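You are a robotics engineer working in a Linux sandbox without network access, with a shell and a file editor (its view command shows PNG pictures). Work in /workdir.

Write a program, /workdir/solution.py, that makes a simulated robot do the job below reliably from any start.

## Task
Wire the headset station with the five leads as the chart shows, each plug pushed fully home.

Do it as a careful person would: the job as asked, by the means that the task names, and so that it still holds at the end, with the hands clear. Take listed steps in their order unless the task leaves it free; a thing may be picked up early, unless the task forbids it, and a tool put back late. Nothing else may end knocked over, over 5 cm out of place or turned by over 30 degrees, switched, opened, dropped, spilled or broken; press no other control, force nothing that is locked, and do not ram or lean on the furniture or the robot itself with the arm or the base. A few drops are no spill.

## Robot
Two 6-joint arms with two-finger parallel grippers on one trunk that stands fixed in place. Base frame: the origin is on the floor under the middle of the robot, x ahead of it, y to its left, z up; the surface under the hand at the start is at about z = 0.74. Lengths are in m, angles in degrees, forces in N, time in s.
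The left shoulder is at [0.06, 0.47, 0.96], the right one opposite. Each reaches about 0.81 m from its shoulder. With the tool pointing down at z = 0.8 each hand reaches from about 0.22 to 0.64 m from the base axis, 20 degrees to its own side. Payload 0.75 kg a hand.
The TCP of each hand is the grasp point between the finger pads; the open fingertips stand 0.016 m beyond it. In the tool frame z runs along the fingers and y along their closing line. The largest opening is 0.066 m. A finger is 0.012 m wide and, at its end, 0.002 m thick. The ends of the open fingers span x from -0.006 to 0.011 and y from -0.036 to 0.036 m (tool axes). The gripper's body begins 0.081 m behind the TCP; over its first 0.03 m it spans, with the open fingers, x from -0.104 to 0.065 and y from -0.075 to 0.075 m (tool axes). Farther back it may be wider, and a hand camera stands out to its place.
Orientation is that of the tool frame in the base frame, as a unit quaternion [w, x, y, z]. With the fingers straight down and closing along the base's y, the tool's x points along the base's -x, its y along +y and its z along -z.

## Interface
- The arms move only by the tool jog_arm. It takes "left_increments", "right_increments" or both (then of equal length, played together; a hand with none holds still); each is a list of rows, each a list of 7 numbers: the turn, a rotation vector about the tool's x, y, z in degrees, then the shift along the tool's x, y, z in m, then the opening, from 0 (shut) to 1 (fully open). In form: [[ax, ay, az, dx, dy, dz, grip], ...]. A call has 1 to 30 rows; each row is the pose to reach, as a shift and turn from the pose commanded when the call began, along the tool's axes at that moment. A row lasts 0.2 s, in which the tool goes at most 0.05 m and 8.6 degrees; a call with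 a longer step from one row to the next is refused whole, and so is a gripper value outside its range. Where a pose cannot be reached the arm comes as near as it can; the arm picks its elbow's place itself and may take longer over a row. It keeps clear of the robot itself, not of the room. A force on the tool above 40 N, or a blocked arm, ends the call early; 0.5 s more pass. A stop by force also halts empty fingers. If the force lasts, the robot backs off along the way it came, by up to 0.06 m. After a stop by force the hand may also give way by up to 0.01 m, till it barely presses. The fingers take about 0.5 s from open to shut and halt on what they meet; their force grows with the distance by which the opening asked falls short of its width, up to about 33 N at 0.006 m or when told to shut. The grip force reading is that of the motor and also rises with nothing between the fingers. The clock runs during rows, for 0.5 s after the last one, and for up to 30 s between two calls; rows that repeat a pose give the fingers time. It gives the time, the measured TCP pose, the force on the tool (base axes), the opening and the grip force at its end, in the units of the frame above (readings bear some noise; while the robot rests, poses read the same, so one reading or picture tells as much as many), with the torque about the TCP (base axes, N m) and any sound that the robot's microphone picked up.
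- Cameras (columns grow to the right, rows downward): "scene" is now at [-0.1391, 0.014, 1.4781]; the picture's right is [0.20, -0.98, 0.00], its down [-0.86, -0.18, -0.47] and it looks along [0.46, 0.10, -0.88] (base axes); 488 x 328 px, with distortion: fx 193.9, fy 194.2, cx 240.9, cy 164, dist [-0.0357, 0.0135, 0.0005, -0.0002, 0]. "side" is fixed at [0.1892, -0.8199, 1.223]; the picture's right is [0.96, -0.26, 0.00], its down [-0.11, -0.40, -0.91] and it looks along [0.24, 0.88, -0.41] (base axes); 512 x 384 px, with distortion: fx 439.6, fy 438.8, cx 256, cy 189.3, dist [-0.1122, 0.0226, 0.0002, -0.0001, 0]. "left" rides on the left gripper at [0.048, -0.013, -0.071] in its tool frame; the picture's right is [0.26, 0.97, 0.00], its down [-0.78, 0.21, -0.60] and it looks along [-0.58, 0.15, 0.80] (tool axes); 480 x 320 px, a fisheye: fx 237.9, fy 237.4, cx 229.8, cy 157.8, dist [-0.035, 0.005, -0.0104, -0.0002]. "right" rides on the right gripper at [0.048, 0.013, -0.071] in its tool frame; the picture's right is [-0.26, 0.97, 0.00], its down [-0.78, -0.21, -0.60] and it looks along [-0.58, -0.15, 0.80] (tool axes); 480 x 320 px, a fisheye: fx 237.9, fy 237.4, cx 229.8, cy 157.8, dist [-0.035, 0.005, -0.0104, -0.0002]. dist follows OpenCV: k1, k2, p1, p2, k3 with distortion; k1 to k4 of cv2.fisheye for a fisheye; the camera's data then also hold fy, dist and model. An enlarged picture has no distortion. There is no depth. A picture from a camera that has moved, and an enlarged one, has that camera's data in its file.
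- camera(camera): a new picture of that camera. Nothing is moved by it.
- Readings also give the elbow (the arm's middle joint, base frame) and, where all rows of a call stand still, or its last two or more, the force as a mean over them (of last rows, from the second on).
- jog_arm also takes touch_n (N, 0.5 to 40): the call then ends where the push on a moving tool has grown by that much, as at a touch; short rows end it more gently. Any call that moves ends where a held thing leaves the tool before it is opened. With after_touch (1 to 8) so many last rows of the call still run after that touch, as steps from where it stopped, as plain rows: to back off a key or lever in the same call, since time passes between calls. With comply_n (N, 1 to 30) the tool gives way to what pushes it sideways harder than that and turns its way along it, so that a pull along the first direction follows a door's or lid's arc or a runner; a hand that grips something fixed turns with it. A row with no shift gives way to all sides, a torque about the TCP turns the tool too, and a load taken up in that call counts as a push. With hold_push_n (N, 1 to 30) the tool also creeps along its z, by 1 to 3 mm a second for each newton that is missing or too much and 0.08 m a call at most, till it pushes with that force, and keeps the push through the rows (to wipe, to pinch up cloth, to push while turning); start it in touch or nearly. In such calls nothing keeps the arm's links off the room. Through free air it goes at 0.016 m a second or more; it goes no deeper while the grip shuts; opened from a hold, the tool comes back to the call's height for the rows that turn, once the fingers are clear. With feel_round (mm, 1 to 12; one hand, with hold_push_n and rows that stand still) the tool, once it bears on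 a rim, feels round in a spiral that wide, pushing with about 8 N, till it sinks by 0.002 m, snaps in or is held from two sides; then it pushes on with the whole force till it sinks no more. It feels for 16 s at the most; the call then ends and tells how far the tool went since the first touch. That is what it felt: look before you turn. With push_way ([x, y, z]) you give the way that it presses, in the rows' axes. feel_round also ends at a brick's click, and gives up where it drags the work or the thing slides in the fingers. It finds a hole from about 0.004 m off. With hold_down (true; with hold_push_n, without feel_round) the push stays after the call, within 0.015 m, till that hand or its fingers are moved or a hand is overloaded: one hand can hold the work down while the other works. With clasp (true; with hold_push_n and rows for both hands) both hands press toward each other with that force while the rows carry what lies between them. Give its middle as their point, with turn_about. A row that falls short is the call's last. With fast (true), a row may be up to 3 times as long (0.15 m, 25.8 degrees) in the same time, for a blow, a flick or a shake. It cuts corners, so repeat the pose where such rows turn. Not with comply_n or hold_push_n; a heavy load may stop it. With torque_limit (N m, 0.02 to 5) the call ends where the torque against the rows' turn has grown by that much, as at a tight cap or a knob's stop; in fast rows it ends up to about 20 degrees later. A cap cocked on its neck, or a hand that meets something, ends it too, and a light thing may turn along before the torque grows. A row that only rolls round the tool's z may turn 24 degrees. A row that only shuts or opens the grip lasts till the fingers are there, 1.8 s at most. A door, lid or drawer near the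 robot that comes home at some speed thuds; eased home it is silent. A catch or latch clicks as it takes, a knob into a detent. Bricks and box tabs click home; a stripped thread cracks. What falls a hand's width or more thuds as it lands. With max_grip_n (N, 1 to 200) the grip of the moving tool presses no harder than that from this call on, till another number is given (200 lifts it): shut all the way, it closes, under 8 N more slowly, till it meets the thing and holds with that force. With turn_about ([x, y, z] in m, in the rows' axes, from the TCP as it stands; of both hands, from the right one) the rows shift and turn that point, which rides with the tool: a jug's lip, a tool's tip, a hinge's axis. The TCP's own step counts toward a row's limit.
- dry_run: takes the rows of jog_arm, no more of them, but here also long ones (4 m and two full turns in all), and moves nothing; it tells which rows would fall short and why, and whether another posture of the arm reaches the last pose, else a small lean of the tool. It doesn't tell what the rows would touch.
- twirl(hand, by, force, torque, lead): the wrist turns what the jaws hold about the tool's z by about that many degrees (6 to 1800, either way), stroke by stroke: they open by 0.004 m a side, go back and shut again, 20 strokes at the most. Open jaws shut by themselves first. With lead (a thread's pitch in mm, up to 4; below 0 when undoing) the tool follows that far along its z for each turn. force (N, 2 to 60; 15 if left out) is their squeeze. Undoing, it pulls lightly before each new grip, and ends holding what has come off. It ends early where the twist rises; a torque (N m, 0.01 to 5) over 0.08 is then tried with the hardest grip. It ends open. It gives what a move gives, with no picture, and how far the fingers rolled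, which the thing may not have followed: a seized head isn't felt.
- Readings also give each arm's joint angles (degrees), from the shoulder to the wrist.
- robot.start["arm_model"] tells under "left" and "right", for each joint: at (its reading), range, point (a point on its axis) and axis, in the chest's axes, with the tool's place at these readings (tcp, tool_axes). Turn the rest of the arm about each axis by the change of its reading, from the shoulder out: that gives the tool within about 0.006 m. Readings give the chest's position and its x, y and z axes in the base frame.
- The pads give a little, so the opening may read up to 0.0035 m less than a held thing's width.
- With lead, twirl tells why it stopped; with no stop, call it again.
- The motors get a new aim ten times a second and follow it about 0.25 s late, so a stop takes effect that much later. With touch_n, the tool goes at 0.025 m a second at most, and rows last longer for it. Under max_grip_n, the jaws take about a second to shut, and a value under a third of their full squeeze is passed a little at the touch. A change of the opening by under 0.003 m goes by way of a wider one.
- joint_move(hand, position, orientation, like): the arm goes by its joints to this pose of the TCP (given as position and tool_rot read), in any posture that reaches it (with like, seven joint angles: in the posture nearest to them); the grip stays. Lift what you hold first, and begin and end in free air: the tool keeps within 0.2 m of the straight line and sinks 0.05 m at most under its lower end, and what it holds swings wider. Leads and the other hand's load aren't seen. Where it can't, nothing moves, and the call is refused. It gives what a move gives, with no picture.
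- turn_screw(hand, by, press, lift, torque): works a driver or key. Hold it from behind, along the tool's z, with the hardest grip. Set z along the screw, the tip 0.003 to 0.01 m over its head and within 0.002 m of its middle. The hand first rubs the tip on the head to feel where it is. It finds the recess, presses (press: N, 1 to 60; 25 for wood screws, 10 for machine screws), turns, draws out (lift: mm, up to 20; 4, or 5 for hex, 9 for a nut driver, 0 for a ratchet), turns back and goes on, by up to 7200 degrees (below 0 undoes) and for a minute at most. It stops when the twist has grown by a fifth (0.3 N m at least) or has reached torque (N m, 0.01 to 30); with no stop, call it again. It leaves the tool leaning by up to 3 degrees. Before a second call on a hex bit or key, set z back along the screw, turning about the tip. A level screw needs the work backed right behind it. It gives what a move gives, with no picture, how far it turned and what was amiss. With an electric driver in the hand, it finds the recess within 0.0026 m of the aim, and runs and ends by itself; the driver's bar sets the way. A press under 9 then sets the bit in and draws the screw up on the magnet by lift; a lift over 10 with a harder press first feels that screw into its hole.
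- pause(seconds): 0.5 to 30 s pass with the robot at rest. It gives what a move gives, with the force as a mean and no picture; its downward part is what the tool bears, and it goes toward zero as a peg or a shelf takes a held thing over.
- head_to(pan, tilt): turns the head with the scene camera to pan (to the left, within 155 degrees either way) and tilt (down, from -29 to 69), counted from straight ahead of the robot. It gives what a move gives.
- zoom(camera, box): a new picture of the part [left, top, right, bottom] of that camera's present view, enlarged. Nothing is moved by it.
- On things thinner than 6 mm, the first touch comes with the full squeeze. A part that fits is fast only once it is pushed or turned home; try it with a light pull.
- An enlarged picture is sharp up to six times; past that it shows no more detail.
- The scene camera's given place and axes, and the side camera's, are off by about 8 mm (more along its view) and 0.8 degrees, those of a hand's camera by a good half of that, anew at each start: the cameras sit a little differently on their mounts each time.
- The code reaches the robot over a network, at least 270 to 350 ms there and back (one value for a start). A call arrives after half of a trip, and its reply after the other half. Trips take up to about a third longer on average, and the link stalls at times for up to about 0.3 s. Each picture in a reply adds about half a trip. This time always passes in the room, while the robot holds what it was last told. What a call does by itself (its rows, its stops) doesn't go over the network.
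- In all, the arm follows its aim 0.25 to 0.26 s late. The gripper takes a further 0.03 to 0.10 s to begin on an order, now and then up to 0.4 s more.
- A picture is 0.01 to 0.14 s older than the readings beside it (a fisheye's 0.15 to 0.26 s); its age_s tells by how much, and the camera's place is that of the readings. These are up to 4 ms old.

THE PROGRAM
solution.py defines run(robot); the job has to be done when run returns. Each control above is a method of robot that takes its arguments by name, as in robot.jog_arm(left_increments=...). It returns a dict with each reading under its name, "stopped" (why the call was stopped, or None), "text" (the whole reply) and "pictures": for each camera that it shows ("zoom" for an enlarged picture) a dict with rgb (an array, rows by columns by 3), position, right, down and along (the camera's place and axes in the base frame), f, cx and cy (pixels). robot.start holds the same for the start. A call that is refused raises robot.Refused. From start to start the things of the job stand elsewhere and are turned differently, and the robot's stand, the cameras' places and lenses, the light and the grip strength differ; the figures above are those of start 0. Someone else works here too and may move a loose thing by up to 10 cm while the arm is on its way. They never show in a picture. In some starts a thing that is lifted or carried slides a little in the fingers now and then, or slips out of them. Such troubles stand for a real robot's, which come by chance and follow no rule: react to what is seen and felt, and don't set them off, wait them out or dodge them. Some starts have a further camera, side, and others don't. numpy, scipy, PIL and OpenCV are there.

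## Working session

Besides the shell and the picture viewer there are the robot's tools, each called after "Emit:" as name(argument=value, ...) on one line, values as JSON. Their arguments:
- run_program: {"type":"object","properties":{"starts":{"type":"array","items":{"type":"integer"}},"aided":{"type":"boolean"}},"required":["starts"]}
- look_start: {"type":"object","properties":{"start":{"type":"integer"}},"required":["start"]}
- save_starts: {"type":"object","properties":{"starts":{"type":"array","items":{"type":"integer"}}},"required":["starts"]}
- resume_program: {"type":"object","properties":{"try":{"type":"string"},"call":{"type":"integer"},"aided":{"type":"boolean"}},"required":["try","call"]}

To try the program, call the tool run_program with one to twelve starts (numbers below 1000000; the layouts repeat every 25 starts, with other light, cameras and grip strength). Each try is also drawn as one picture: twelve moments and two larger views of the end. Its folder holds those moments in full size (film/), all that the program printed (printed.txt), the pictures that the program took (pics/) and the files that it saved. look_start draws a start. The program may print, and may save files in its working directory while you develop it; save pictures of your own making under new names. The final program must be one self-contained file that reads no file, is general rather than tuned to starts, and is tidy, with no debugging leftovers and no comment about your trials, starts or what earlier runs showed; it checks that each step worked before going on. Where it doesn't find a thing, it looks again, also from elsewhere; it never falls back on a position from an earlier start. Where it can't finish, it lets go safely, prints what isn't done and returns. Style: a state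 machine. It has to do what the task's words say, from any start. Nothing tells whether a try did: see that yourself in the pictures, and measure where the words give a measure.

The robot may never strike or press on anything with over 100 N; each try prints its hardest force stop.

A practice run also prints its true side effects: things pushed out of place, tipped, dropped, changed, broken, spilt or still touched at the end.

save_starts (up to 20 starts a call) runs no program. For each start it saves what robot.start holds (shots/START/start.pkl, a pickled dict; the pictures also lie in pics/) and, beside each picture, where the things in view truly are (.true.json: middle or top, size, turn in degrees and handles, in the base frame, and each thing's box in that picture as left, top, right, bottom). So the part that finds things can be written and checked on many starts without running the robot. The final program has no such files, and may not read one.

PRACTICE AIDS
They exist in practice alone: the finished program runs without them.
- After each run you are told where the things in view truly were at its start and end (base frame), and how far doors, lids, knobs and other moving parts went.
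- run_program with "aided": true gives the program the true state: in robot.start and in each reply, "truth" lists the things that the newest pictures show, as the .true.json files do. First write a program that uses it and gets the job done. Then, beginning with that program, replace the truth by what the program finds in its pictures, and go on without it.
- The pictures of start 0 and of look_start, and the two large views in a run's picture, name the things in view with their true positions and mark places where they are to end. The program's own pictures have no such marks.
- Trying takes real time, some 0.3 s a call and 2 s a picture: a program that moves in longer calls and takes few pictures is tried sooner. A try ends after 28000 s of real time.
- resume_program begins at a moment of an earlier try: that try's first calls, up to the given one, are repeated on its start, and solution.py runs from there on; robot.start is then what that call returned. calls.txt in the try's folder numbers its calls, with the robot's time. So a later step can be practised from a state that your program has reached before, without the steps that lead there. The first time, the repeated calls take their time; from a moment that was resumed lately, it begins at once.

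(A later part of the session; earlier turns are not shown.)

```bash
cd /workdir; cat src/42_station.py src/45_table.py src/47_leads.py
```

```text
# ---------------------------------------------------------------------------------------------
# The station: the chart, and what is known of the devices and sockets
# ---------------------------------------------------------------------------------------------

@dataclass(frozen=True)
class Socket:
    colour: str
    device: Device
    port: Port
    plug: Plug

    def __str__(self):
        return f"{self.colour} lead, {self.device.name} {self.port.label}"


CHART = tuple(Socket(colour, DEVICES[name], DEVICES[name].port(label), plug) for colour, name, label, plug in (
    ("white", "charger", "INPUT", USB_C), ("white", "power supply", "USB", USB_A),
    ("red", "power supply", "DC", BARREL), ("red", "link unit", "DC", BARREL),
    ("black", "link unit", "VIDEO", HDMI), ("black", "mini computer", "VIDEO", HDMI),
    ("blue", "link unit", "USB", USB_A), ("blue", "mini computer", "USB", USB_A),
    ("yellow", "mini computer", "LAN", RJ45), ("yellow", "router", "LAN", RJ45)))

DEVICE_GAP = 0.045        # between neighbours in the row, roughly
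ANTENNAS = np.array([[0.06, -0.04, 0.0], [0.1, 0.04, 0.1]])
PLATFORM = np.array([[-0.3, -0.7, 0.0], [0.175, 0.7, 0.85]])


def partner(socket):
    return next(other for other in CHART if other.colour == socket.colour and other != socket)


def case(device):
    """The lowest and the highest corner of a device's case, in its frame."""
    depth, width, height = np.array(device.size) * MM
    return np.array([[0, -width / 2, -SOCKET_HEIGHT], [depth, width / 2, height - SOCKET_HEIGHT]])


def envelope(plug):
    """The same for a plug's body and boot."""
    length, width, height = np.array(plug.body) * MM
    return np.array([[-length - BOOT[0] * MM, -width / 2, -height / 2], [0, width / 2, height / 2]])


class Station:
    def __init__(self, link_middle):
        """Begins with a guess at the row of devices, from the middle of the link unit."""
        link = DEVICES["link unit"]
        widths = np.array([device.size[1] * MM + DEVICE_GAP for device in DEVICES.values()])
        places = dict(zip(DEVICES.values(), widths / 2 - np.cumsum(widths)))
        self.fronts = {device: pose(link_middle + [-link.size[0] / 2 * MM, y - places[link], 0])
                       for device, y in places.items()}
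        self.found = set()        # devices whose front a hand camera has measured
        self.filled = set()       # sockets with a plug in them

    def shift(self, device, step):
        """Corrects a front by a measured step, and along with it those that are still guessed."""
        for other in set(self.fronts) - self.found | {device}:
            self.fronts[other] = pose(step) @ self.fronts[other]
        self.found.add(device)

    def straighten(self):
        """Turns every front square to the row that the measured ones make."""
        places = np.array([self.fronts[device][:3, 3] for device in self.found])
        x, y, _ = (places - places.mean(axis=0)).T
        facing = turn("z", -math.degrees(math.atan2(x @ y, y @ y + 0.1)))
        self.fronts = {device: pose(front[:3, 3], facing) for device, front in self.fronts.items()}

    def home(self, socket):
        """The pose of a plug that is fully home in a socket."""
        return self.fronts[socket.device] @ pose([0, socket.port.y * MM, 0])

    def boxes(self, apart_from=None):
        """What stands on the table: the frame and the two corners of each thing's box."""
        return ([(front, case(device)) for device, front in self.fronts.items()]
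                + [(self.home(socket), envelope(socket.plug)) for socket in self.filled - {apart_from}])

    def solids(self):
        margin = np.array([[-1, -3, -1], [1, 3, 3]]) * MM
        return [apply(frame, box(*(corners + margin).T)) for frame, corners in self.boxes()]

    def clearance(self, points, apart_from=None):
        """How near the points come to a device, a seated plug or the robot's platform."""
        nearest = math.inf
        for frame, (low, high) in self.boxes(apart_from) + [(self.fronts[DEVICES["router"]], ANTENNAS), (pose(), PLATFORM)]:
            local = apply(inverse(frame), points)
            nearest = min(nearest, np.maximum(low - local, local - high).max(axis=1).min())
        return nearest

    def gap(self, places):
        """How far each place on the table lies from the nearest device."""
        gaps = []
        for device, front in self.fronts.items():
            local, (low, high) = apply(inverse(front), places)[..., :2], case(device)[:, :2]
            gaps.append(np.linalg.norm(np.maximum(np.maximum(low - local, local - high), 0), axis=-1))
        return np.min(gaps, axis=0)

    def faces(self, places):
        """Which places lie on the part of the table before the devices."""
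        x, y, _ = np.array([front[:3, 3] for front in self.fronts.values()])[::-1].T
        return (places[..., 0] < np.interp(places[..., 1], y, x) + 0.008) & (np.abs(places[..., 1] - y.mean()) < 0.52)

    def lane(self):
        """The x up to which a plug can be carried along the row."""
        return min(front[0, 3] for front in self.fronts.values()) - 0.055


# ---------------------------------------------------------------------------------------------
# Finding things on the table
# ---------------------------------------------------------------------------------------------

@functools.cache
def plug_probes(plug):
    """Points of a lying plug, from its middle: on its body, along its lead, clear of it, ahead of it."""
    length, width, height = np.array(plug.body) * [0.5, 0.5, 0.5 if not plug.round else 0.2]
    body = np.vstack([box(np.linspace(2.5 - length, length - 2.5, 5), (1.5 - width, 0, width - 1.5), [height - 0.5]),
                      box((7 - length, length - 7), (2 - width, width - 2), [3 - height])])
    lead = np.vstack([box([-length - back], np.array([-1, 0, 1]) * max(back / 9, 1.3), [1]) for back in (6, 10, 14, 19, 25, 31)])
    ahead = box(length + plug.tip[0] + np.array([2, 5, 8, 11]), (-1.3, 0, 1.3), [0])
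    beside = np.vstack([box(np.linspace(2 - length, length - 2, 4), [width + 3], (-height, height)),
                        box((-length - 4, -length - 8), [7.5], (-height, height)),
                        box([length + 3.5], [width - 1], (-height, height))])
    clear = np.vstack([beside, beside * [1, -1, 1]])
    return [(points * MM).astype(np.float32) for points in (body, lead, clear, ahead)]


def plug_score(body, lead, clear, ahead):
    """How well the tints at the probes agree with a plug, from 0 to 1; a row for each pose."""
    level = np.maximum(np.median(body, axis=1, keepdims=True), 1.0)

    def share(values, gain):
        return np.minimum(gain * values / level, 1).mean(axis=1)

    lead, ahead = (values.reshape(len(values), -1, 3).max(axis=2) for values in (lead, ahead))
    sides = [share(side, 1) for side in np.split(clear.reshape(len(clear), -1, 2).min(axis=2), 2, axis=1)]
    crowded = 0.75 * np.minimum(*sides) + 0.25 * np.maximum(*sides)
    return share(body, 1.4) ** 2 * (0.4 + 0.6 * share(lead, 1.6)) - crowded - 0.15 * share(ahead, 1.6)


class Tabletop:
    """What a view shows of the table: for each colour of lead, how surely each pixel has it."""

    def __init__(self, view, station, nearest):
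        """Nearest: the least x at which the view shows the table."""
        self.view, self.station = view, station
        places = view.on_level(TABLE)
        solids = [apply(inverse(view.pose), solid) for solid in station.solids()]
        hidden = view.hidden | view.covered([solid for solid in solids if solid[:, 2].min() > 0.01], 2)
        self.seen = (hidden == 0) & (places[..., 0] > nearest) & station.faces(places)
        self.seen[[0, -1]] = self.seen[:, [0, -1]] = False
        self.gap = station.gap(places).astype(np.float32)
        self.scale = view.f / np.linalg.norm(view.on_level(TABLE, np.array([view.width, view.height]) / 2) - view.pose[:3, 3])
        red, green, blue = np.moveaxis(self.contrast(), -1, 0)
        light, chroma = (red + green + blue) / 3, np.maximum(np.abs(red - green), np.abs(blue - green))

        def above(value, low, high, most=1.0):
            return np.clip((value - low) / (high - low), 0, most)

        self.tints = {"blue": above(blue - red, 0.3, 0.6, 1.5),
                      "red": above(red - green, 0.3, 0.6, 1.5),
                      "yellow": above(green - blue, 0.35, 0.7, 1.5) * above(green - red, -0.6, -0.4),
                      "white": above(np.minimum(light, self.narrow(light, 45)), 0.08, 0.24, 2.5) * above(-chroma, -0.3, -0.15),
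                      "black": above(-light, 0.25, 0.55, 4.0) * above(-chroma, -0.4, -0.25)}
        unlike_shade = [tint - 0.4 * (colour == "black") for colour, tint in self.tints.items()]
        self.anything = (np.max(unlike_shade, axis=0).clip(0, 1) * self.seen).astype(np.float32)

    def contrast(self):
        """The logarithm of each pixel's colour less that of the table, which darkens toward the devices."""
        logs, known = np.log(self.view.smooth + 6), self.seen[::4, ::4]
        if known.sum() < 20:
            return 0 * logs
        u, v = np.meshgrid(np.linspace(-0.5, 0.5, self.view.width), np.linspace(-0.5, 0.5, self.view.height))
        terms = np.stack([1 + 0 * u, u, v, u * u, u * v, v * v, np.exp(-self.gap / 0.012), np.exp(-self.gap / 0.04)], axis=-1)
        rows, values = terms[::4, ::4][known], logs[::4, ::4][known]
        usual = np.vstack([np.median(values, axis=0), np.zeros((5, 3)), np.full((2, 3), -0.15)])
        shading, firmness = usual, np.diag([0, 1, 1, 3, 3, 3, 1, 1])
        for tolerance in (0.3, 0.2, 0.15, 0.1, 0.1):
            weight = 1 / (1 + (np.linalg.norm(values - rows @ shading, axis=1, keepdims=True) / tolerance) ** 2) ** 2
            shading = np.linalg.solve(rows.T @ (rows * weight) + firmness, rows.T @ (values * weight) + firmness @ usual)
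        return (logs - terms @ shading).astype(np.float32)

    def clutter(self, points, apart_from=None):
        """For each row of points of the base frame, the share behind which a lead or plug shows."""
        anything = self.anything
        if apart_from is not None:
            own = [apply(inverse(self.view.pose) @ apart_from.pose, solid) for solid in plug_with_lead(apart_from.shape)]
            anything = anything * (1 - self.view.covered(own, max(0.6 * MM * self.view.f / own[0][0, 2], 1)))
        return sample(anything, self.view.pixels_of(points)).mean(axis=1)

    def shows(self, points):
        return self.view.visible(self.view.pixels_of(points), ~self.seen)

    def tint(self, colour):
        return np.where(self.seen, self.tints[colour], 0.45).astype(np.float32)

    def narrow(self, image, millimetres):
        """What stands out in an image and is no wider than that, unlike shade or a lamp's glare."""
        size = round(millimetres * MM * self.scale) | 1
        return cv2.morphologyEx(image, cv2.MORPH_TOPHAT, np.ones((size, size)))

    def strands(self, colour):
        """The tint of what is as thin as a lead."""
        return self.narrow(self.tint(colour), 10) * self.seen

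    def strands_at(self, colour, places):
        """The same, from 0 to 1, at places on the table; it is highest along the middle of a lead."""
        pixels = self.view.pixels_of(places)
        strands = cv2.GaussianBlur(self.narrow(self.tints[colour], 10).clip(0, 1), (0, 0), 0.8 * MM * self.scale)
        return sample(strands, pixels) * self.view.visible(pixels)

    def seeds(self, colour, near):
        """Places where something of a colour lies that is thicker than a lead; those near a place, if given, come first."""
        view = self.view
        thick = cv2.distanceTransform((self.tint(colour) > 0.5).astype(np.uint8), cv2.DIST_L2, 3)
        v, u = np.nonzero((thick >= 0.9 * cv2.dilate(thick, np.ones((3, 3)))) & (thick > 1))
        places = view.on_level(TABLE + 6 * MM, np.stack([u, v], axis=1))
        radii = thick[v, u] * apply(inverse(view.pose), places)[:, 2] / view.f
        merit = np.where(radii > 3 * MM, np.minimum(radii, 10 * MM) + np.minimum(self.gap[v, u], 0.03) / 5, 0)
        if near is not None:
            merit /= 1 + np.linalg.norm(places - near, axis=1) / 0.05
        seeds = []
        while len(seeds) < 14 and merit.any():
            seeds.append(places[merit.argmax()])
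            merit[np.linalg.norm(places - seeds[-1], axis=1) < 13 * MM] = 0
        return seeds

    def plugs(self, colour, shape, near=None):
        """The likely plugs of a colour and shape that lie on the table, best first."""
        tint, found = self.tint(colour), []
        in_the_open, strands = tint * np.clip(self.gap / 0.015 - 0.5, 0, 1), self.strands(colour)
        shifts = box(range(-14, 15, 2), range(-14, 15, 2), [shape.body[2] / 2 - 6]) * MM
        turns = turn("z", np.arange(0, 360, 6))
        for seed in self.seeds(colour, near):
            values = []
            for probes, image in zip(plug_probes(shape), (tint, strands, in_the_open, strands)):
                pixels = self.view.pixels_of((seed + shifts)[:, None, None] + (turns @ probes.T).transpose(0, 2, 1))
                values.append(sample(image, pixels.reshape(-1, len(probes), 2)))
            behind = (seed + shifts[:, None] - 0.035 * turns[:, :, 0]).reshape(-1, 3)
            score = plug_score(*values) + np.tile(0.03 * (turns[:, 0, 0] - 1), len(shifts)) - 0.18 * shape.tipped
            score -= 0.5 * np.clip(1 - self.station.gap(behind) / 0.04, 0, 1)
            for _ in range(2):
                shift, way = divmod(int(score.argmax()), len(turns))
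                middle = pose(seed + shifts[shift], turns[way])
                found.append(Lying(shape, middle @ ahead(shape.body[0] / 2), float(score.max())))
                score[np.repeat(np.linalg.norm(shifts - shifts[shift], axis=1) < 11 * MM, len(turns))] = 0
        return distinct([lying for lying in found if lying.score > 0.3])

    def stretches(self, colour):
        """Pieces of a lead that run toward the devices; those score best that have nothing beside them."""
        strands = self.strands(colour).clip(0, 1)
        v, u = np.nonzero(strands > 0.8)
        if len(u) == 0:
            return []
        places = self.view.on_level(TABLE + 3 * MM, np.stack([u, v], axis=1)[::len(u) // 1500 + 1])
        poses = pose(places[:, None], turn("z", np.arange(-60, 61, 8))).reshape(-1, 4, 4)
        along = np.arange(-12, 13, 3)
        scores = sample(strands, self.view.pixels_of(apply(poses, box(along, (-1, 0, 1), [0]) * MM))).mean(axis=1)
        scores -= 2 * self.clutter(apply(poses, box(along, (-12, -9, -6, 6, 9, 12), [0]) * MM))
        found = []
        while scores.max() > 0.3:
            middle = poses[scores.argmax()]
            found.append(Lying(STRETCH, middle @ ahead(STRETCH.body[0] / 2), float(scores.max())))
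            scores[np.linalg.norm((poses - middle)[:, :3, 3], axis=1) < 10 * MM] = 0
        return found

    def fitted(self, tint, guess, scale=0.0, change=pose()):
        """A plug fitted by its edges from a guess that is changed about its middle and shifted along the line of sight."""
        view, shape, half = self.view, guess.shape, ahead(guess.shape.body[0] / 2)
        start = inverse(view.pose) @ guess.pose @ inverse(half) @ change
        start = pose(scale * start[:3, 3]) @ start @ half
        fit = fit_plug(view, shape, start, start, spread(15, [4, 5, 15]))
        rim = outline(view, fit.pose, plug_solids(shape)[0], view.hidden, 0)
        if fit.count < 30 or len(rim.points) < 20:
            return Lying(shape, guess.pose, 0.0)
        inside, outside = (sample(tint, view.project(apply(fit.pose, rim.points + rim.across * step * MM))[None]).mean()
                           for step in (-1.5, 2))
        middle = view.pose @ fit.pose @ inverse(half)
        lead, tip = (sample(tint, view.pixels_of(apply(middle, points)).reshape(-1, 3, 2)).max(axis=1).mean()
                     for points in plug_probes(shape)[1::2])
        pitch, roll = np.degrees(np.arcsin(middle[2, :2])) * [-1, 1]
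        height = (middle[2, 3] - TABLE) / MM - shape.body[2] / 2
        odd = 0.04 * shape.tipped + 0.003 * math.hypot(pitch, roll * (not shape.round)) + 0.04 * max(abs(height - 2) - 10, 0)
        level = pose(middle[:3, 3], turn("zyx", heading(middle), pitch * (abs(pitch) > 7), roll * (abs(roll) > 12 and not shape.round)))
        return Lying(shape, level @ half, fit.share * min(0.5 + 0.7 * inside, 1) - 0.2 * outside - 0.1 * (1 - lead + tip) - odd)

    def measure(self, colour, guesses, rank):
        """The plug that ranks best of those that lie about as guessed; its score tells how well edges and colour agree."""
        tint = self.tint(colour).clip(0, 1)
        tried = [(max((self.fitted(tint, guess, scale) for scale in (-0.07, 0, 0.06)), key=rank), guess) for guess in guesses]
        tried.sort(key=lambda pair: -rank(pair[0]) - pair[1].score / 2)
        fits = [fit for fit, _ in tried]
        changes, score = [pose(rotation=turn("z", 180))], max(fit.score for fit in fits)
        if score < 0.86:
            changes += [pose(rotation=turn("x", roll)) for roll in (-22, 22)]
        if score < 0.75:
            changes += [pose(shift) for shift in np.vstack([box(range(-18, 19, 6), [0], [0]), box((-9, 0, 9), (-10, -5, 5, 10), [0])]) * MM]
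            changes += [pose(rotation=turn("y", pitch)) for pitch in (-14, 14)]
        for (fit, guess), change, scale in itertools.product(tried[:3], changes, (-0.04, 0.03)):
            fits.append(self.fitted(tint, fit if fit.score > 0.65 else guess, scale, change))
        best = max(fits, key=rank)
        return max([best, self.fitted(tint, best)], key=rank)


def distinct(found):
    """Lying plugs, best first, without those that overlap a better one."""
    best = []
    for lying in sorted(found, key=lambda lying: -lying.score):
        if not any(other.overlaps(lying) for other in best):
            best.append(lying)
    return best


def find_link_unit(view):
    """The middle of the blue case in a wide view of the table, or None."""
    places = view.on_level(TABLE + SOCKET_HEIGHT)
    near = (np.abs(places[..., 0] - 0.57) < 0.17) & (np.abs(places[..., 1]) < 0.45)
    logs = np.log(view.smooth + 6)
    blue = logs[..., 2] - logs[..., 0]
    mask = cv2.morphologyEx(((blue > np.median(blue[near]) + 0.35) & near).astype(np.uint8), cv2.MORPH_CLOSE, np.ones((3, 3)))
    contours, _ = cv2.findContours(cv2.morphologyEx(mask, cv2.MORPH_OPEN, np.ones((3, 3))), cv2.RETR_EXTERNAL, cv2.CHAIN_APPROX_SIMPLE)
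    if not contours:
        return None
    moments = cv2.moments(cv2.convexHull(max(contours, key=cv2.contourArea)))
    if moments["m00"] < 0.006 * view.f ** 2:
        return None
    return view.on_level(TABLE + SOCKET_HEIGHT, np.array([moments["m10"], moments["m01"]]) / moments["m00"])


# ---------------------------------------------------------------------------------------------
# Following the leads, to find those that are hooked through each other
# ---------------------------------------------------------------------------------------------

GRID = 1.5 * MM
PLATFORM_EDGE = 0.222     # nearer to the robot than this, the head can't see the table
ELBOW_ROOM = 0.042        # between the middles of plugs that are put down side by side


@dataclass
class Course:
    """A loose lead: its plugs, the points that it runs through, and how plainly it shows at each."""
    colour: str
    plugs: dict
    points: np.ndarray
    plain: np.ndarray


def cheapest_way(cost, start, end):
    """The flat indices of the cheapest way through a grid of costs, from one cell to another."""
    index, steps = np.arange(cost.size).reshape(cost.shape), []
    for one, other, length in ((index[1:], index[:-1], 1), (index[:, 1:], index[:, :-1], 1),
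                               (index[1:, 1:], index[:-1, :-1], 1.41), (index[1:, :-1], index[:-1, 1:], 1.41)):
        steps.append(np.stack([length * (cost.flat[one] + cost.flat[other]), one, other]).reshape(3, -1))
    weights, *cells = np.hstack(steps)
    graph = sparse.csr_matrix((weights, np.array(cells, int)), (cost.size, cost.size))
    _, onward = sparse.csgraph.dijkstra(graph, False, end, True)
    way = [start]
    while way[-1] != end:
        way.append(onward[way[-1]])
    return way


def courses(tables, loose):
    """The course of each lead that can be followed from one of its plugs to the other."""
    ys = [lying.middle[1] for lying in loose.values()] or [0]
    places = np.dstack(np.meshgrid(np.arange(PLATFORM_EDGE - 0.004, 0.54, GRID),
                                   np.arange(min(ys) - 0.15, max(ys) + 0.15, GRID), TABLE + 3 * MM))
    plain = {colour: np.max([table.strands_at(colour, places) for table in tables], axis=0) for colour in tables[0].tints}
    plain = {colour: np.minimum(own / max(np.percentile(own, 99.8), 0.25), 1) for colour, own in plain.items()}
    bare, found = 1 - np.max(list(plain.values()), axis=0), []
    for colour, own in plain.items():
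        plugs = {socket: lying for socket, lying in loose.items() if socket.colour == colour}
        if len(plugs) < 2:
            continue
        ends = [levelled(lying.pose @ ahead(-lying.shape.body[0] - BOOT[0])) for lying in plugs.values()]
        along, across, _ = np.moveaxis(apply(inverse(levelled(np.mean(ends, axis=0))), places), -1, 0)
        short_cut = (along > -0.07) & (np.abs(across) < GRID)
        cost = np.where(places[..., 0] < PLATFORM_EDGE, 4, 1 + (1 - own) ** 2 * (14 + 60 * bare)) + 1000 * short_cut
        way = cheapest_way(cost, *(np.linalg.norm(places - end[:3, 3], axis=2).argmin() for end in ends))
        course = Course(colour, plugs, places.reshape(-1, 3)[way], own.flat[way])
        if np.linalg.norm(np.diff(course.points, axis=0), axis=1).sum() < 0.5 and course.plain.mean() > 0.5:
            found.append(course)
    return found


def crossings(one, other):
    """Where two leads cross, each place with the colour that lies on top there. White shows poorly in shade."""
    apart = np.linalg.norm(one.points[:, None] - other.points, axis=2)
    count, labels = cv2.connectedComponents((apart < 1.5 * GRID).astype(np.uint8))
    found = []
    for label in range(1, count):
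        indices = np.nonzero(labels == label)
        plain = {course.colour: course.plain[own].min() for course, own in zip((one, other), indices)}
        if min(plain.values()) < 0.4:
            top = max(plain, key=lambda colour: plain[colour] + 0.5 * (colour == "white"))
            found.append((one.points[indices[0]].mean(axis=0), top))
    return found


def parting(one, other):
    """For leads that are hooked through each other, the next move: a plug's socket, and its step; else None.

    Their four plugs fan out from the crossings. Of the two inner ones, the upper is lifted over the lower,
    once for each crossing. Before that, room is made between the lower and the outer one beyond it.
    """
    crossed, plugs = crossings(one, other), one.plugs | other.plugs
    if len(crossed) != 1 and len({top for _, top in crossed}) < 2:
        return None
    centre = np.mean([place for place, _ in crossed], axis=0)
    spokes = {socket: complex(*(lying.middle - centre)[:2]) for socket, lying in plugs.items()}
    fan = sorted(plugs, key=lambda socket: np.angle(spokes[socket]))
    if fan[1].colour == fan[2].colour:
        return None
    _, top = min(crossed, key=lambda crossing: sum(np.linalg.norm(crossing[0] - plugs[socket].middle) for socket in fan[1:3]))
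    _, upper, lower, outer = fan if fan[1].colour == top else fan[::-1]
    radius, slots = (abs(spokes[lower]) + abs(spokes[outer])) / 2, min(len(crossed), 2) + 1
    if radius < 0.07:
        return None
    span, gap = (np.angle(spokes[socket] / spokes[outer]) for socket in (upper, lower))
    room = min(ELBOW_ROOM / radius, abs(span) / (slots + 1)) * np.sign(span)
    if abs(room) * radius < 0.7 * ELBOW_ROOM:
        socket, swing = outer, span - (slots + 1) * ELBOW_ROOM / radius * np.sign(span)
    elif gap / room < slots - 0.5:
        socket, swing = lower, slots * room
    else:
        socket, swing = upper, gap * (slots - 1) / slots
    bearing = turn("z", math.degrees(np.angle(spokes[outer]) + swing))
    return socket, pose((centre + radius * bearing[:, 0] - plugs[socket].middle) * [1, 1, 0], bearing)
```

```bash
cd /workdir; cat src/50_arm.py src/55_cameras.py src/60_plan.py
```

```text
# ---------------------------------------------------------------------------------------------
# Moving an arm whose joints are soft and stick
# ---------------------------------------------------------------------------------------------

ROW_SHIFT, ROW_TURN = 0.048, 8.3
LAG_DOUBT = np.array([0.07, 0.3, 0.16, 0.08, 0.12, 0.1])      # degrees
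STIFFNESS = np.array([165, 250, 400, 42, 170, 10])            # N m per radian
BEYOND = np.array([20, 0.3, 15, 20, 3.5, 4.5])                # how far past its planned range a joint is commanded


def usual_lag(side, joints):
    """By how many degrees each joint trails its command: while its angle falls, and while it rises."""
    reach = np.linalg.norm((apply(forward(side, joints), [0, 0, -HAND_LENGTH]) - shoulder(side))[:2])
    return np.array([[-0.15, -5.2 * reach, -0.7, -0.18, -0.42, -0.28],
                     [0.15, 0.55 - 1.75 * reach, 0.15, 0.18, 0.15, 0.28]])


class Arm:
    """One arm. It learns how its joints trail their commands, and commands them ahead by that much."""

    def __init__(self, robot, side):
        self.robot, self.side = robot, side
        self.slant = np.eye(3)                # how the tool is truly turned against its reading
        self.extra_lag = np.zeros((2, 6))
        self.lag_doubt = np.diag(np.tile(LAG_DOUBT, 2) ** 2)
        self.heard = []                       # the snaps and pops of latches, in their order
        self.read(robot.start)
        self.lose_command()
        self.opening = min(self.width, FULL_OPENING)

    @property
    def pose(self):
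        return pose(self.reading[:3, 3], self.slant @ self.reading[:3, :3])

    def read(self, reply):
        joints = np.delete(np.array(reply[self.side + "_joint angles"], float), 2)
        slope = jacobian(self.side, joints)[:3]
        gain = slope.T @ np.linalg.inv(slope @ slope.T + np.eye(3) * (0.1 * MM / 0.05) ** 2)
        self.joints = joints + gain @ (reply[self.side + "_position"] - forward(self.side, joints)[:3, 3])
        self.reading = forward(self.side, self.joints)
        self.width = reply[self.side + "_width"]
        for told in reply["text"].splitlines():
            self.heard += re.findall("snap|pop", told) if "heard" in told else []

    def lose_command(self):
        """After a stop the arm stays where it is, on a command that is known only roughly."""
        self.command, self.adrift = forward(self.side, self.joints + self.lag(self.joints, 0)), True

    def swing_to(self, goal):
        """Goes by the joints through free air. After it the command is known exactly."""
        x, y, z, w = Rotation.from_matrix(goal[:3, :3]).as_quat().tolist()
        reply = self.robot.joint_move(hand=self.side, position=goal[:3, 3].tolist(), orientation=[w, x, y, z],
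                                      like=np.insert(backward(self.side, goal), 2, 0).tolist())
        self.read(reply)
        self.command, self.adrift = goal, False
        if reply["stopped"]:
            self.lose_command()

    def settle(self):
        """In free air, makes a command that was lost known again."""
        if self.adrift:
            with contextlib.suppress(self.robot.Refused):
                self.swing_to(up(3) @ self.command)

    def play(self, poses):
        """Commands these poses as they are, one a row. False if the arm was stopped or fell short."""
        rows = [row for last, goal in zip([self.command] + poses, poses) for row in line(last, goal, ROW_SHIFT, ROW_TURN)]
        for first in range(0, len(rows), 30):
            part = rows[first:first + 30]
            steps = [step_of(inverse(self.command) @ goal) for goal in part]
            grip = float(self.opening / FULL_OPENING)
            increments = [[*np.degrees(step[3:]).tolist(), *step[:3].tolist(), grip] for step in steps]
            reply = self.robot.jog_arm(**{self.side + "_increments": increments})
            self.read(reply)
            self.command = part[-1]
            if reply["stopped"] or "out of reach" in reply["text"]:
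                self.lose_command()
                return False
        return True

    def lag(self, joints, ways):
        """The lag of joints that fall (-1), rest (0) or rise (1)."""
        falling, rising = usual_lag(self.side, joints) + self.extra_lag
        return (falling + rising + ways * (rising - falling)) / 2

    def follow(self, path, free=True, bend=0.0):
        """Takes the tool itself through these poses. Free: it is to touch nothing. Bend: added to the joints' aims."""
        joints = [backward(self.side, pose(goal[:3, 3], self.slant.T @ goal[:3, :3])) for goal in path]
        joints = np.unwrap([self.joints] + joints, period=360, axis=0)
        steps = np.diff(joints, axis=0)
        ways = np.sign(steps) * (np.abs(steps) * len(path) > 0.03)
        aims = [there + self.lag(there, way) for there, way in zip(joints, [ways[0], *ways])]
        aims += [aims[-1]] * 2 + [joints[-1] + self.lag(joints[-1], 0)]
        done = self.play([forward(self.side, np.clip(angles + bend, LOWEST - BEYOND, HIGHEST + BEYOND)) for angles in aims])
        travel = min(np.abs(steps[:, :3]).sum(axis=0).max() / 20, 1.0)
        self.lag_doubt += np.diag(np.tile(LAG_DOUBT, 2) * (0.12 + 0.5 * travel)) ** 2
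        if done and free and not self.adrift:
            self.learn(joints[-1] - self.joints, ways[-1] * (ways[-1] * steps[-5:].sum(axis=0) > 0.06))
        return done

    def learn(self, short, ways):
        seen = np.hstack([np.diag(ways < 0), np.diag(ways > 0)]).astype(float)
        blur = np.linalg.pinv(jacobian(self.side, self.joints)) * spread(0.25, 0.05)
        noise = blur @ blur.T + np.diag(np.where(ways == 0, 2.0, 0.03) ** 2)
        gain = self.lag_doubt @ seen.T @ np.linalg.inv(seen @ self.lag_doubt @ seen.T + noise)
        self.extra_lag += np.clip((gain @ short).reshape(2, 6), -2.5 * LAG_DOUBT, 2.5 * LAG_DOUBT)
        self.extra_lag = np.clip(self.extra_lag, -4 * LAG_DOUBT, 4 * LAG_DOUBT)
        self.lag_doubt -= gain @ seen @ self.lag_doubt

    def move(self, goal, shift=0.02, free=True):
        return self.follow(line(self.pose, goal, shift), free)

    def press(self, goal, frame, newtons):
        """Takes the tool toward the goal, with the joints bent so that it pushes along a frame's x axis alone."""
        force = newtons * frame[:3, 0]
        load = np.concatenate([force, np.cross((frame - self.pose)[:3, 3], force)])
        torques = np.degrees(jacobian(self.side, self.joints)).T @ load
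        return self.follow(line(self.pose, goal, 0.002), False, np.degrees(torques / STIFFNESS))

    def travel(self, goal, height, shift=0.035):
        """Goes up to a height, across, and down to the goal. True if it came near."""
        def raised(tool):
            return pose([0, 0, max(height - tool[2, 3], 0)]) @ tool

        for _ in range(3):
            if self.adrift:
                self.move(raised(self.pose))
                self.settle()
            top, over = raised(self.pose), raised(goal)
            path = line(self.pose, top) + [top] if distance(self.pose, top) > 4 * MM else []
            path += sweep(self.side, top, over, shift)
            path += [over] + line(over, goal, 0.015) if distance(over, goal) > 4 * MM else []
            self.follow(path)
            if distance(self.pose, goal) < 12 * MM:
                return True
        return False

    def grip(self, opening, rows=3):
        self.opening = min(max(opening, 0.0), FULL_OPENING)
        return self.play([self.command] * rows)


# ---------------------------------------------------------------------------------------------
# The cameras: on each hand, and on the head
# ---------------------------------------------------------------------------------------------

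def enlarge(robot, camera, point, size):
    """A view round a point of a camera's own frame, so many pixels of its whole picture wide."""
    lens = robot.start["pictures"][camera]
    off_axis = math.atan2(math.hypot(*point[:2]), point[2])
    height, width = lens["rgb"].shape[:2]
    if camera in SIDE:
        radius, shape = off_axis * np.polyval([*lens["dist"][::-1], 1], off_axis ** 2), np.array([1, 1])
    else:
        radius = math.tan(off_axis) * np.polyval([*lens["dist"][1::-1], 1], math.tan(off_axis) ** 2)
        shape = np.array([1, height / width])
    half = shape * size / 2
    middle = np.clip([lens["cx"], lens["cy"]] + lens["f"] * radius * unit(point[:2]), half, [width, height] - half)
    return View(robot.zoom(camera=camera, box=[*(middle - half).tolist(), *(middle + half).tolist()])["pictures"]["zoom"])


class Hand(Arm):
    """An arm with its camera."""

    def __init__(self, robot, side):
        super().__init__(robot, side)
        self.mount = inverse(self.pose) @ View(robot.start["pictures"][side]).pose
        self.slant_doubt, self.slant_joints = np.full(3, math.radians(4) ** 2), self.joints

    def look(self, point, size):
        """A view round a point of the base frame, with the fingers marked as hiding it."""
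        view = enlarge(self.robot, self.side, apply(inverse(self.pose @ self.mount), point), size)
        view.pose = self.pose @ self.mount
        view.hidden = view.covered([apply(inverse(self.mount), part) for part in fingers(self.width)], view.f / 80)
        return view

    def set_square(self, fit, front):
        """Corrects the slant by a fit of a front, which is known to be turned like this one. Returns the fit's pose."""
        error = Rotation.from_matrix((front @ inverse(self.pose @ self.mount @ fit.pose))[:3, :3]).as_rotvec()
        self.slant_doubt += (0.04 * np.radians(np.abs(self.joints - self.slant_joints).max())) ** 2
        gain = self.slant_doubt / (self.slant_doubt + fit.sigma[3:] ** 2 + math.radians(0.5) ** 2)
        self.slant = Rotation.from_rotvec(gain * error).as_matrix() @ self.slant
        self.slant_doubt, self.slant_joints = self.slant_doubt * (1 - gain), self.joints
        return self.pose @ self.mount @ fit.pose


class Head:
    """The scene camera, turned to the table."""

    def __init__(self, robot, pan, tilt):
        self.robot = robot
        robot.head_to(pan=pan, tilt=tilt)
        self.wide = enlarge(robot, "scene", [0, 0, 1], 300)
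        self.pose = self.wide.pose

    def look(self, point, breadth):
        """A view round a point of the base frame that spans about that breadth there."""
        seen = apply(inverse(self.pose), point)
        view = enlarge(self.robot, "scene", seen, self.robot.start["pictures"]["scene"]["f"] * breadth / seen[2])
        view.pose = self.pose
        return view

    def align(self, believed, measured):
        """Turns the camera's pose so that what seemed to lie at one point lies at the other."""
        eye = self.pose[:3, 3]
        swing = Rotation.from_rotvec(np.cross(unit(believed - eye), unit(measured - eye)))
        self.pose = pose(eye, swing.as_matrix() @ self.pose[:3, :3])


# ---------------------------------------------------------------------------------------------
# Planning: which lead comes next, which hand takes a plug, how it holds it, and where it brings it
# ---------------------------------------------------------------------------------------------

TILTS = range(-24, 46, 3)
BACKS = {0.36: 0.35, 0.55: 0.0, 0.75: 0.2, 1.27: 0.7, 1.65: 1.2}      # each with its cost
HAND_BODY = np.vstack([box(np.linspace(-104, 65, 7), np.linspace(-75, 75, 7), (-81, -111)), box((35, 62), (-25, 25), [-68])]) * MM
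LEAD_SPAN = 0.27          # a plug is put down no farther than this from its seated other end


@dataclass(frozen=True)
class Hold:
    side: str
    tilt: float           # degrees by which the fingers lean toward the plug's tip
    back: float           # where they cross the plug, in lengths of its body from the front; over 1: on its lead

    @functools.cache
    def tool(self, plug):
        """The tool in the plug's frame, the fingertips just clear of what the plug lies on."""
        tilt = math.radians(self.tilt)
        height = 5 * abs(math.sin(tilt)) + 0.5 - plug.body[2] / 2
        fingertips = np.array([-self.back * plug.body[0] - height * math.tan(tilt), 0, height]) * MM
        return aim(fingertips, 0, self.tilt) @ up(-16)

    @property
    def cost(self):
        return ((self.tilt - 21) / 45) ** 2 + BACKS[self.back]


HOLDS = [Hold(side, tilt, back) for side in SIDE for tilt in TILTS for back in BACKS]


@dataclass
class Plan:
    cost: float
    hold: Hold
    spot: np.ndarray      # where the plug is put down on the way; None if it goes to its socket


@functools.cache
def hand_points(opening):
    """Points on the surface of a hand that is open by so many mm, in the tool frame."""
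    shares = np.linspace(0, 1, 9)[:, None, None]
    finger = (FINGER[:4] * (1 - shares) + FINGER[4:] * shares).reshape(-1, 3)
    return np.vstack([*fingers(opening * MM, (finger, KNUCKLE)), HAND_BODY])


def finger_gaps(table, lying, back):
    """For the right and the left finger: how far from the plug's axis it best goes down, and how much it meets."""
    half = lying.shape.body[1] / 2 if back < 1 else BOOT[1]
    gaps, along = np.array([1.8, 3, 5]), -back * lying.shape.body[0] + np.arange(-8, 7, 1.5)
    result = []
    for side in (-1, 1):
        swept = np.array([box(along, side * (half + np.linspace(0.8, gap + 3, 8)), [0]) for gap in gaps]) * MM
        crowded = table.clutter(apply(lying.pose, swept), lying)
        best = np.argmin(crowded * (1 + gaps / 30) - 0.035 * gaps)
        result.append((half + gaps[best], np.min(crowded * (gaps + 2) / 6 + 0.02 * (5 - gaps))))
    return result


class Planner:
    def __init__(self, station):
        self.station = station
        self.tables = []          # the latest views of the whole table
        self.failed = []          # grasps that have failed: how the plug lay, and the hold
        self.refused = []         # pushes that have failed: the socket and the hold

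    def pose_cost(self, side, tool, opening, apart_from=None):
        """How awkward a tool pose is, for the arm and for what stands near; infinite if it won't do."""
        cost = float(strain(side, tool))
        if cost == math.inf:
            return cost
        room = min(self.station.clearance(apply(tool, hand_points(opening)), apart_from), apply(tool, HAND_BODY)[:, 2].min() - TABLE)
        return cost + max(1 - room / (8 * MM), 0) ** 2 if room > 1 * MM else math.inf

    def viewpoint(self, target, sides=tuple(SIDE)):
        """The easiest hand and tool pose for a look at a front from above and before it."""
        options = [(side, aim(target + [-back, 0, 0.065], 0, tilt), abs(tilt - 24) / 60 + 8 * (back - 0.03))
                   for side in sides for tilt in range(12, 41, 4) for back in (0.03, 0.05)]
        return min(options, key=lambda option: option[2] + self.pose_cost(*option[:2], 66))[:2]

    def covering(self, colour, places):
        """From 0 to 1 for each place: how surely it will lie under or inside a lead's loop once that is seated."""
        ends = np.array([self.station.home(socket)[:2, 3] for socket in CHART if socket.colour == colour])
        before, beside = np.moveaxis(np.abs(places[..., :2] - ends.mean(axis=0)), -1, 0)
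        half = abs(ends[0, 1] - ends[1, 1]) / 2
        margin = np.interp(before, (0.06, 0.1), (0.05, 0.035))
        return np.clip((0.235 - 0.3 * half - before) / 0.04, 0, 1) * np.clip((half + margin - beside) / 0.03, 0, 1)

    def lead_order(self, colours, loose):
        """The order in which the fewest loose plugs have to make way for loops; outer ones do so more easily."""
        ys = [lying.middle[1] for lying in loose.values()]
        burden = Counter()
        for (socket, lying), colour in itertools.product(loose.items(), colours):
            between = sum(other.colour != socket.colour and y > lying.middle[1] for other, y in zip(loose, ys))
            outer = between in (0, sum(other.colour != socket.colour for other in loose))
            burden[colour, socket.colour] += self.covering(colour, lying.middle) * (1 if outer else 2.5)
        return min(itertools.permutations(colours), key=lambda order: sum(burden[pair] for pair in itertools.combinations(order, 2)))

    def seatings(self, socket):
        """The holds with which a plug can be pushed into a socket, and their costs."""
        plug, home = socket.plug, self.station.home(socket)
        refused = [hold for other, hold in self.refused if other == socket]
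        costs = {hold: self.pose_cost(hold.side, home @ ahead(1) @ hold.tool(plug), plug.body[1] + 10, socket)
                 + strain(hold.side, home @ ahead(5) @ hold.tool(plug)) / 4
                 + sum(0.6 for other in refused if other.side == hold.side and abs(hold.tilt - other.tilt) < 7)
                 for hold in HOLDS if hold.tilt > 0 and hold.back < 1}
        return {hold: cost for hold, cost in costs.items() if cost < math.inf}

    def picks(self, lying, tables):
        """The holds with which a lying plug can be taken, and their costs."""
        crowding = {back: max(sum(met for _, met in finger_gaps(table, lying, back)) for table in tables) for back in BACKS}
        failed = [hold for other, hold in self.failed if other.apart(lying) < 20 * MM]
        costs = {hold: self.pose_cost(hold.side, lying.pose @ hold.tool(lying.shape), lying.shape.body[1] + 10)
                 + hold.cost + 3 * crowding[hold.back]
                 + sum(0.9 * (hold.back == other.back) + 0.5 * (abs(hold.tilt - other.tilt) < 10) for other in failed)
                 for hold in HOLDS}
        return {hold: cost for hold, cost in costs.items() if cost < math.inf}

    def tugging(self, socket, lying):
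        """A stretch of a lead by which its loose plug can be drawn into the open, and the hold for it; or None."""
        def cost(stretch):
            place = stretch.middle
            if partner(socket) in self.station.filled:
                astray = -min(np.linalg.norm(place - self.station.home(partner(socket))[:3, 3]), 0.2)
            else:
                astray = 0 if lying is None else stretch.apart(lying)
            tried = sum(other.apart(stretch) < 20 * MM for other, _ in self.failed)
            return 20 * astray + 30 * abs(self.station.gap(place) - 0.09) + 0.5 * tried - 2 * stretch.score

        stretches = [stretch for table in self.tables for stretch in table.stretches(socket.colour)
                     if stretch.middle[0] > 0.36 and self.station.gap(stretch.middle) > 0.06]
        for stretch in sorted(stretches, key=cost)[:4]:
            picks = {hold: cost for hold, cost in self.picks(stretch, self.tables).items() if hold.back == 0.55}
            if picks:
                return stretch, min(picks, key=picks.get)
        return None

    def spots(self, socket, lying):
        """Poses in which a plug might be put down, each turned as its lead would pull it, and their costs."""
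        station, home = self.station, self.station.home(partner(socket))
        seated = partner(socket) in station.filled
        places = box(np.arange(0.33, station.lane() - 0.01, 0.015), np.arange(-0.52, 0.53, 0.015), [TABLE + socket.plug.body[2] / 2 * MM])
        if seated:
            places = places[np.linalg.norm(places - home[:3, 3], axis=1) < LEAD_SPAN]
        x, y, _ = (places - apply(home if seated else levelled(lying.pose), [-0.13, 0, 0])).T
        spots = pose(places, turn("z", 0.6 * np.degrees(np.arctan2(y, np.maximum(x, 0.05)))))
        room = apply(spots, box(np.arange(-62, 18, 3), np.arange(-21, 22, 3), [0]) * MM)
        clutter = np.max([table.clutter(room, lying) for table in self.tables], axis=0)
        unseen = 1 - np.any([table.shows(room) for table in self.tables], axis=0).mean(axis=1)
        return spots, 5 * clutter + 2 * unseen + np.linalg.norm(places - lying.pose[:3, 3], axis=1)

    def stepped(self, lying, step):
        """Poses in which a plug might be put down, shifted and headed about as a step says, and their costs."""
        length, _, height = lying.shape.body
        back, yaw, _ = box(np.arange(0, 0.09, 0.01), (-20, -10, 0, 10, 20), [0]).T
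        middles = (lying.middle + step[:3, 3]) * [1, 1, 0] + [0, 0, TABLE + height / 2 * MM] - back[:, None] * step[:3, 0]
        spots = pose(middles, turn("z", heading(step) + yaw)) @ ahead(length / 2)
        return spots, np.where(spots[:, 0, 3] < self.station.lane() + 0.02, 25 * back + np.abs(yaw) / 30, math.inf)

    def onward(self, socket, spots, seatings):
        """What it will cost to bring a plug from each spot to its socket, should it turn a little when let go."""
        options = [(hold, cost + hold.cost) for hold, cost in seatings.items() if hold.back == 0.55]
        costs = [np.min([np.full(len(spots), 6.0)] + [
            cost + strain(hold.side, spots @ pose([0.01, 0, 0], turn("z", yaw)) @ hold.tool(socket.plug))
            for hold, cost in options], axis=0) for yaw in (-20, 20)]
        return np.mean(costs, axis=0) + np.linalg.norm((spots - self.station.home(socket))[:, :3, 3], axis=1)

    def relay(self, shape, picks, spots, costs):
        """The best plan that puts a plug down on one of these spots, or None. One on its side is rolled over."""
        roll = min(math.degrees(math.atan2(*shape.body[1:])) + 10, 48)
        releases = [up(7) @ spots @ pose(rotation=turn("x", way * roll)) for way in (-1, 1)] if shape.tipped else [spots]
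        plans = []
        for hold, release in itertools.product(sorted(picks, key=picks.get)[:60], releases):
            totals = picks[hold] + costs + strain(hold.side, release @ hold.tool(shape))
            plans += [Plan(totals[index], hold, release[index]) for index in np.argsort(totals)[:3]]
        for plan in sorted(plans, key=lambda plan: plan.cost):
            if plan.cost + self.pose_cost(plan.hold.side, plan.spot @ plan.hold.tool(shape), shape.body[1] + 10) < math.inf:
                return plan
        return None

    def plans(self, socket, lying, picks, make_way):
        """The best direct plan of each hand and the best by way of a spot; only the last if the plug is to make way."""
        spots, costs = self.spots(socket, lying)
        plans = []
        if make_way:
            costs = costs + 4 * np.max([self.covering(colour, spots[:, :3, 3] - 0.016 * spots[:, :3, 0]) for colour in make_way], axis=0)
        else:
            seatings = self.seatings(socket)
            costs = costs + self.onward(socket, spots, seatings)
            for side in SIDE if not lying.shape.tipped else ():
                direct = [Plan(cost + picks[hold], hold, None) for hold, cost in seatings.items() if hold in picks and hold.side == side]
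                plans.append(min(direct, key=lambda plan: plan.cost, default=None))
        return [plan for plan in plans + [self.relay(lying.shape, picks, spots, costs)] if plan is not None]
```

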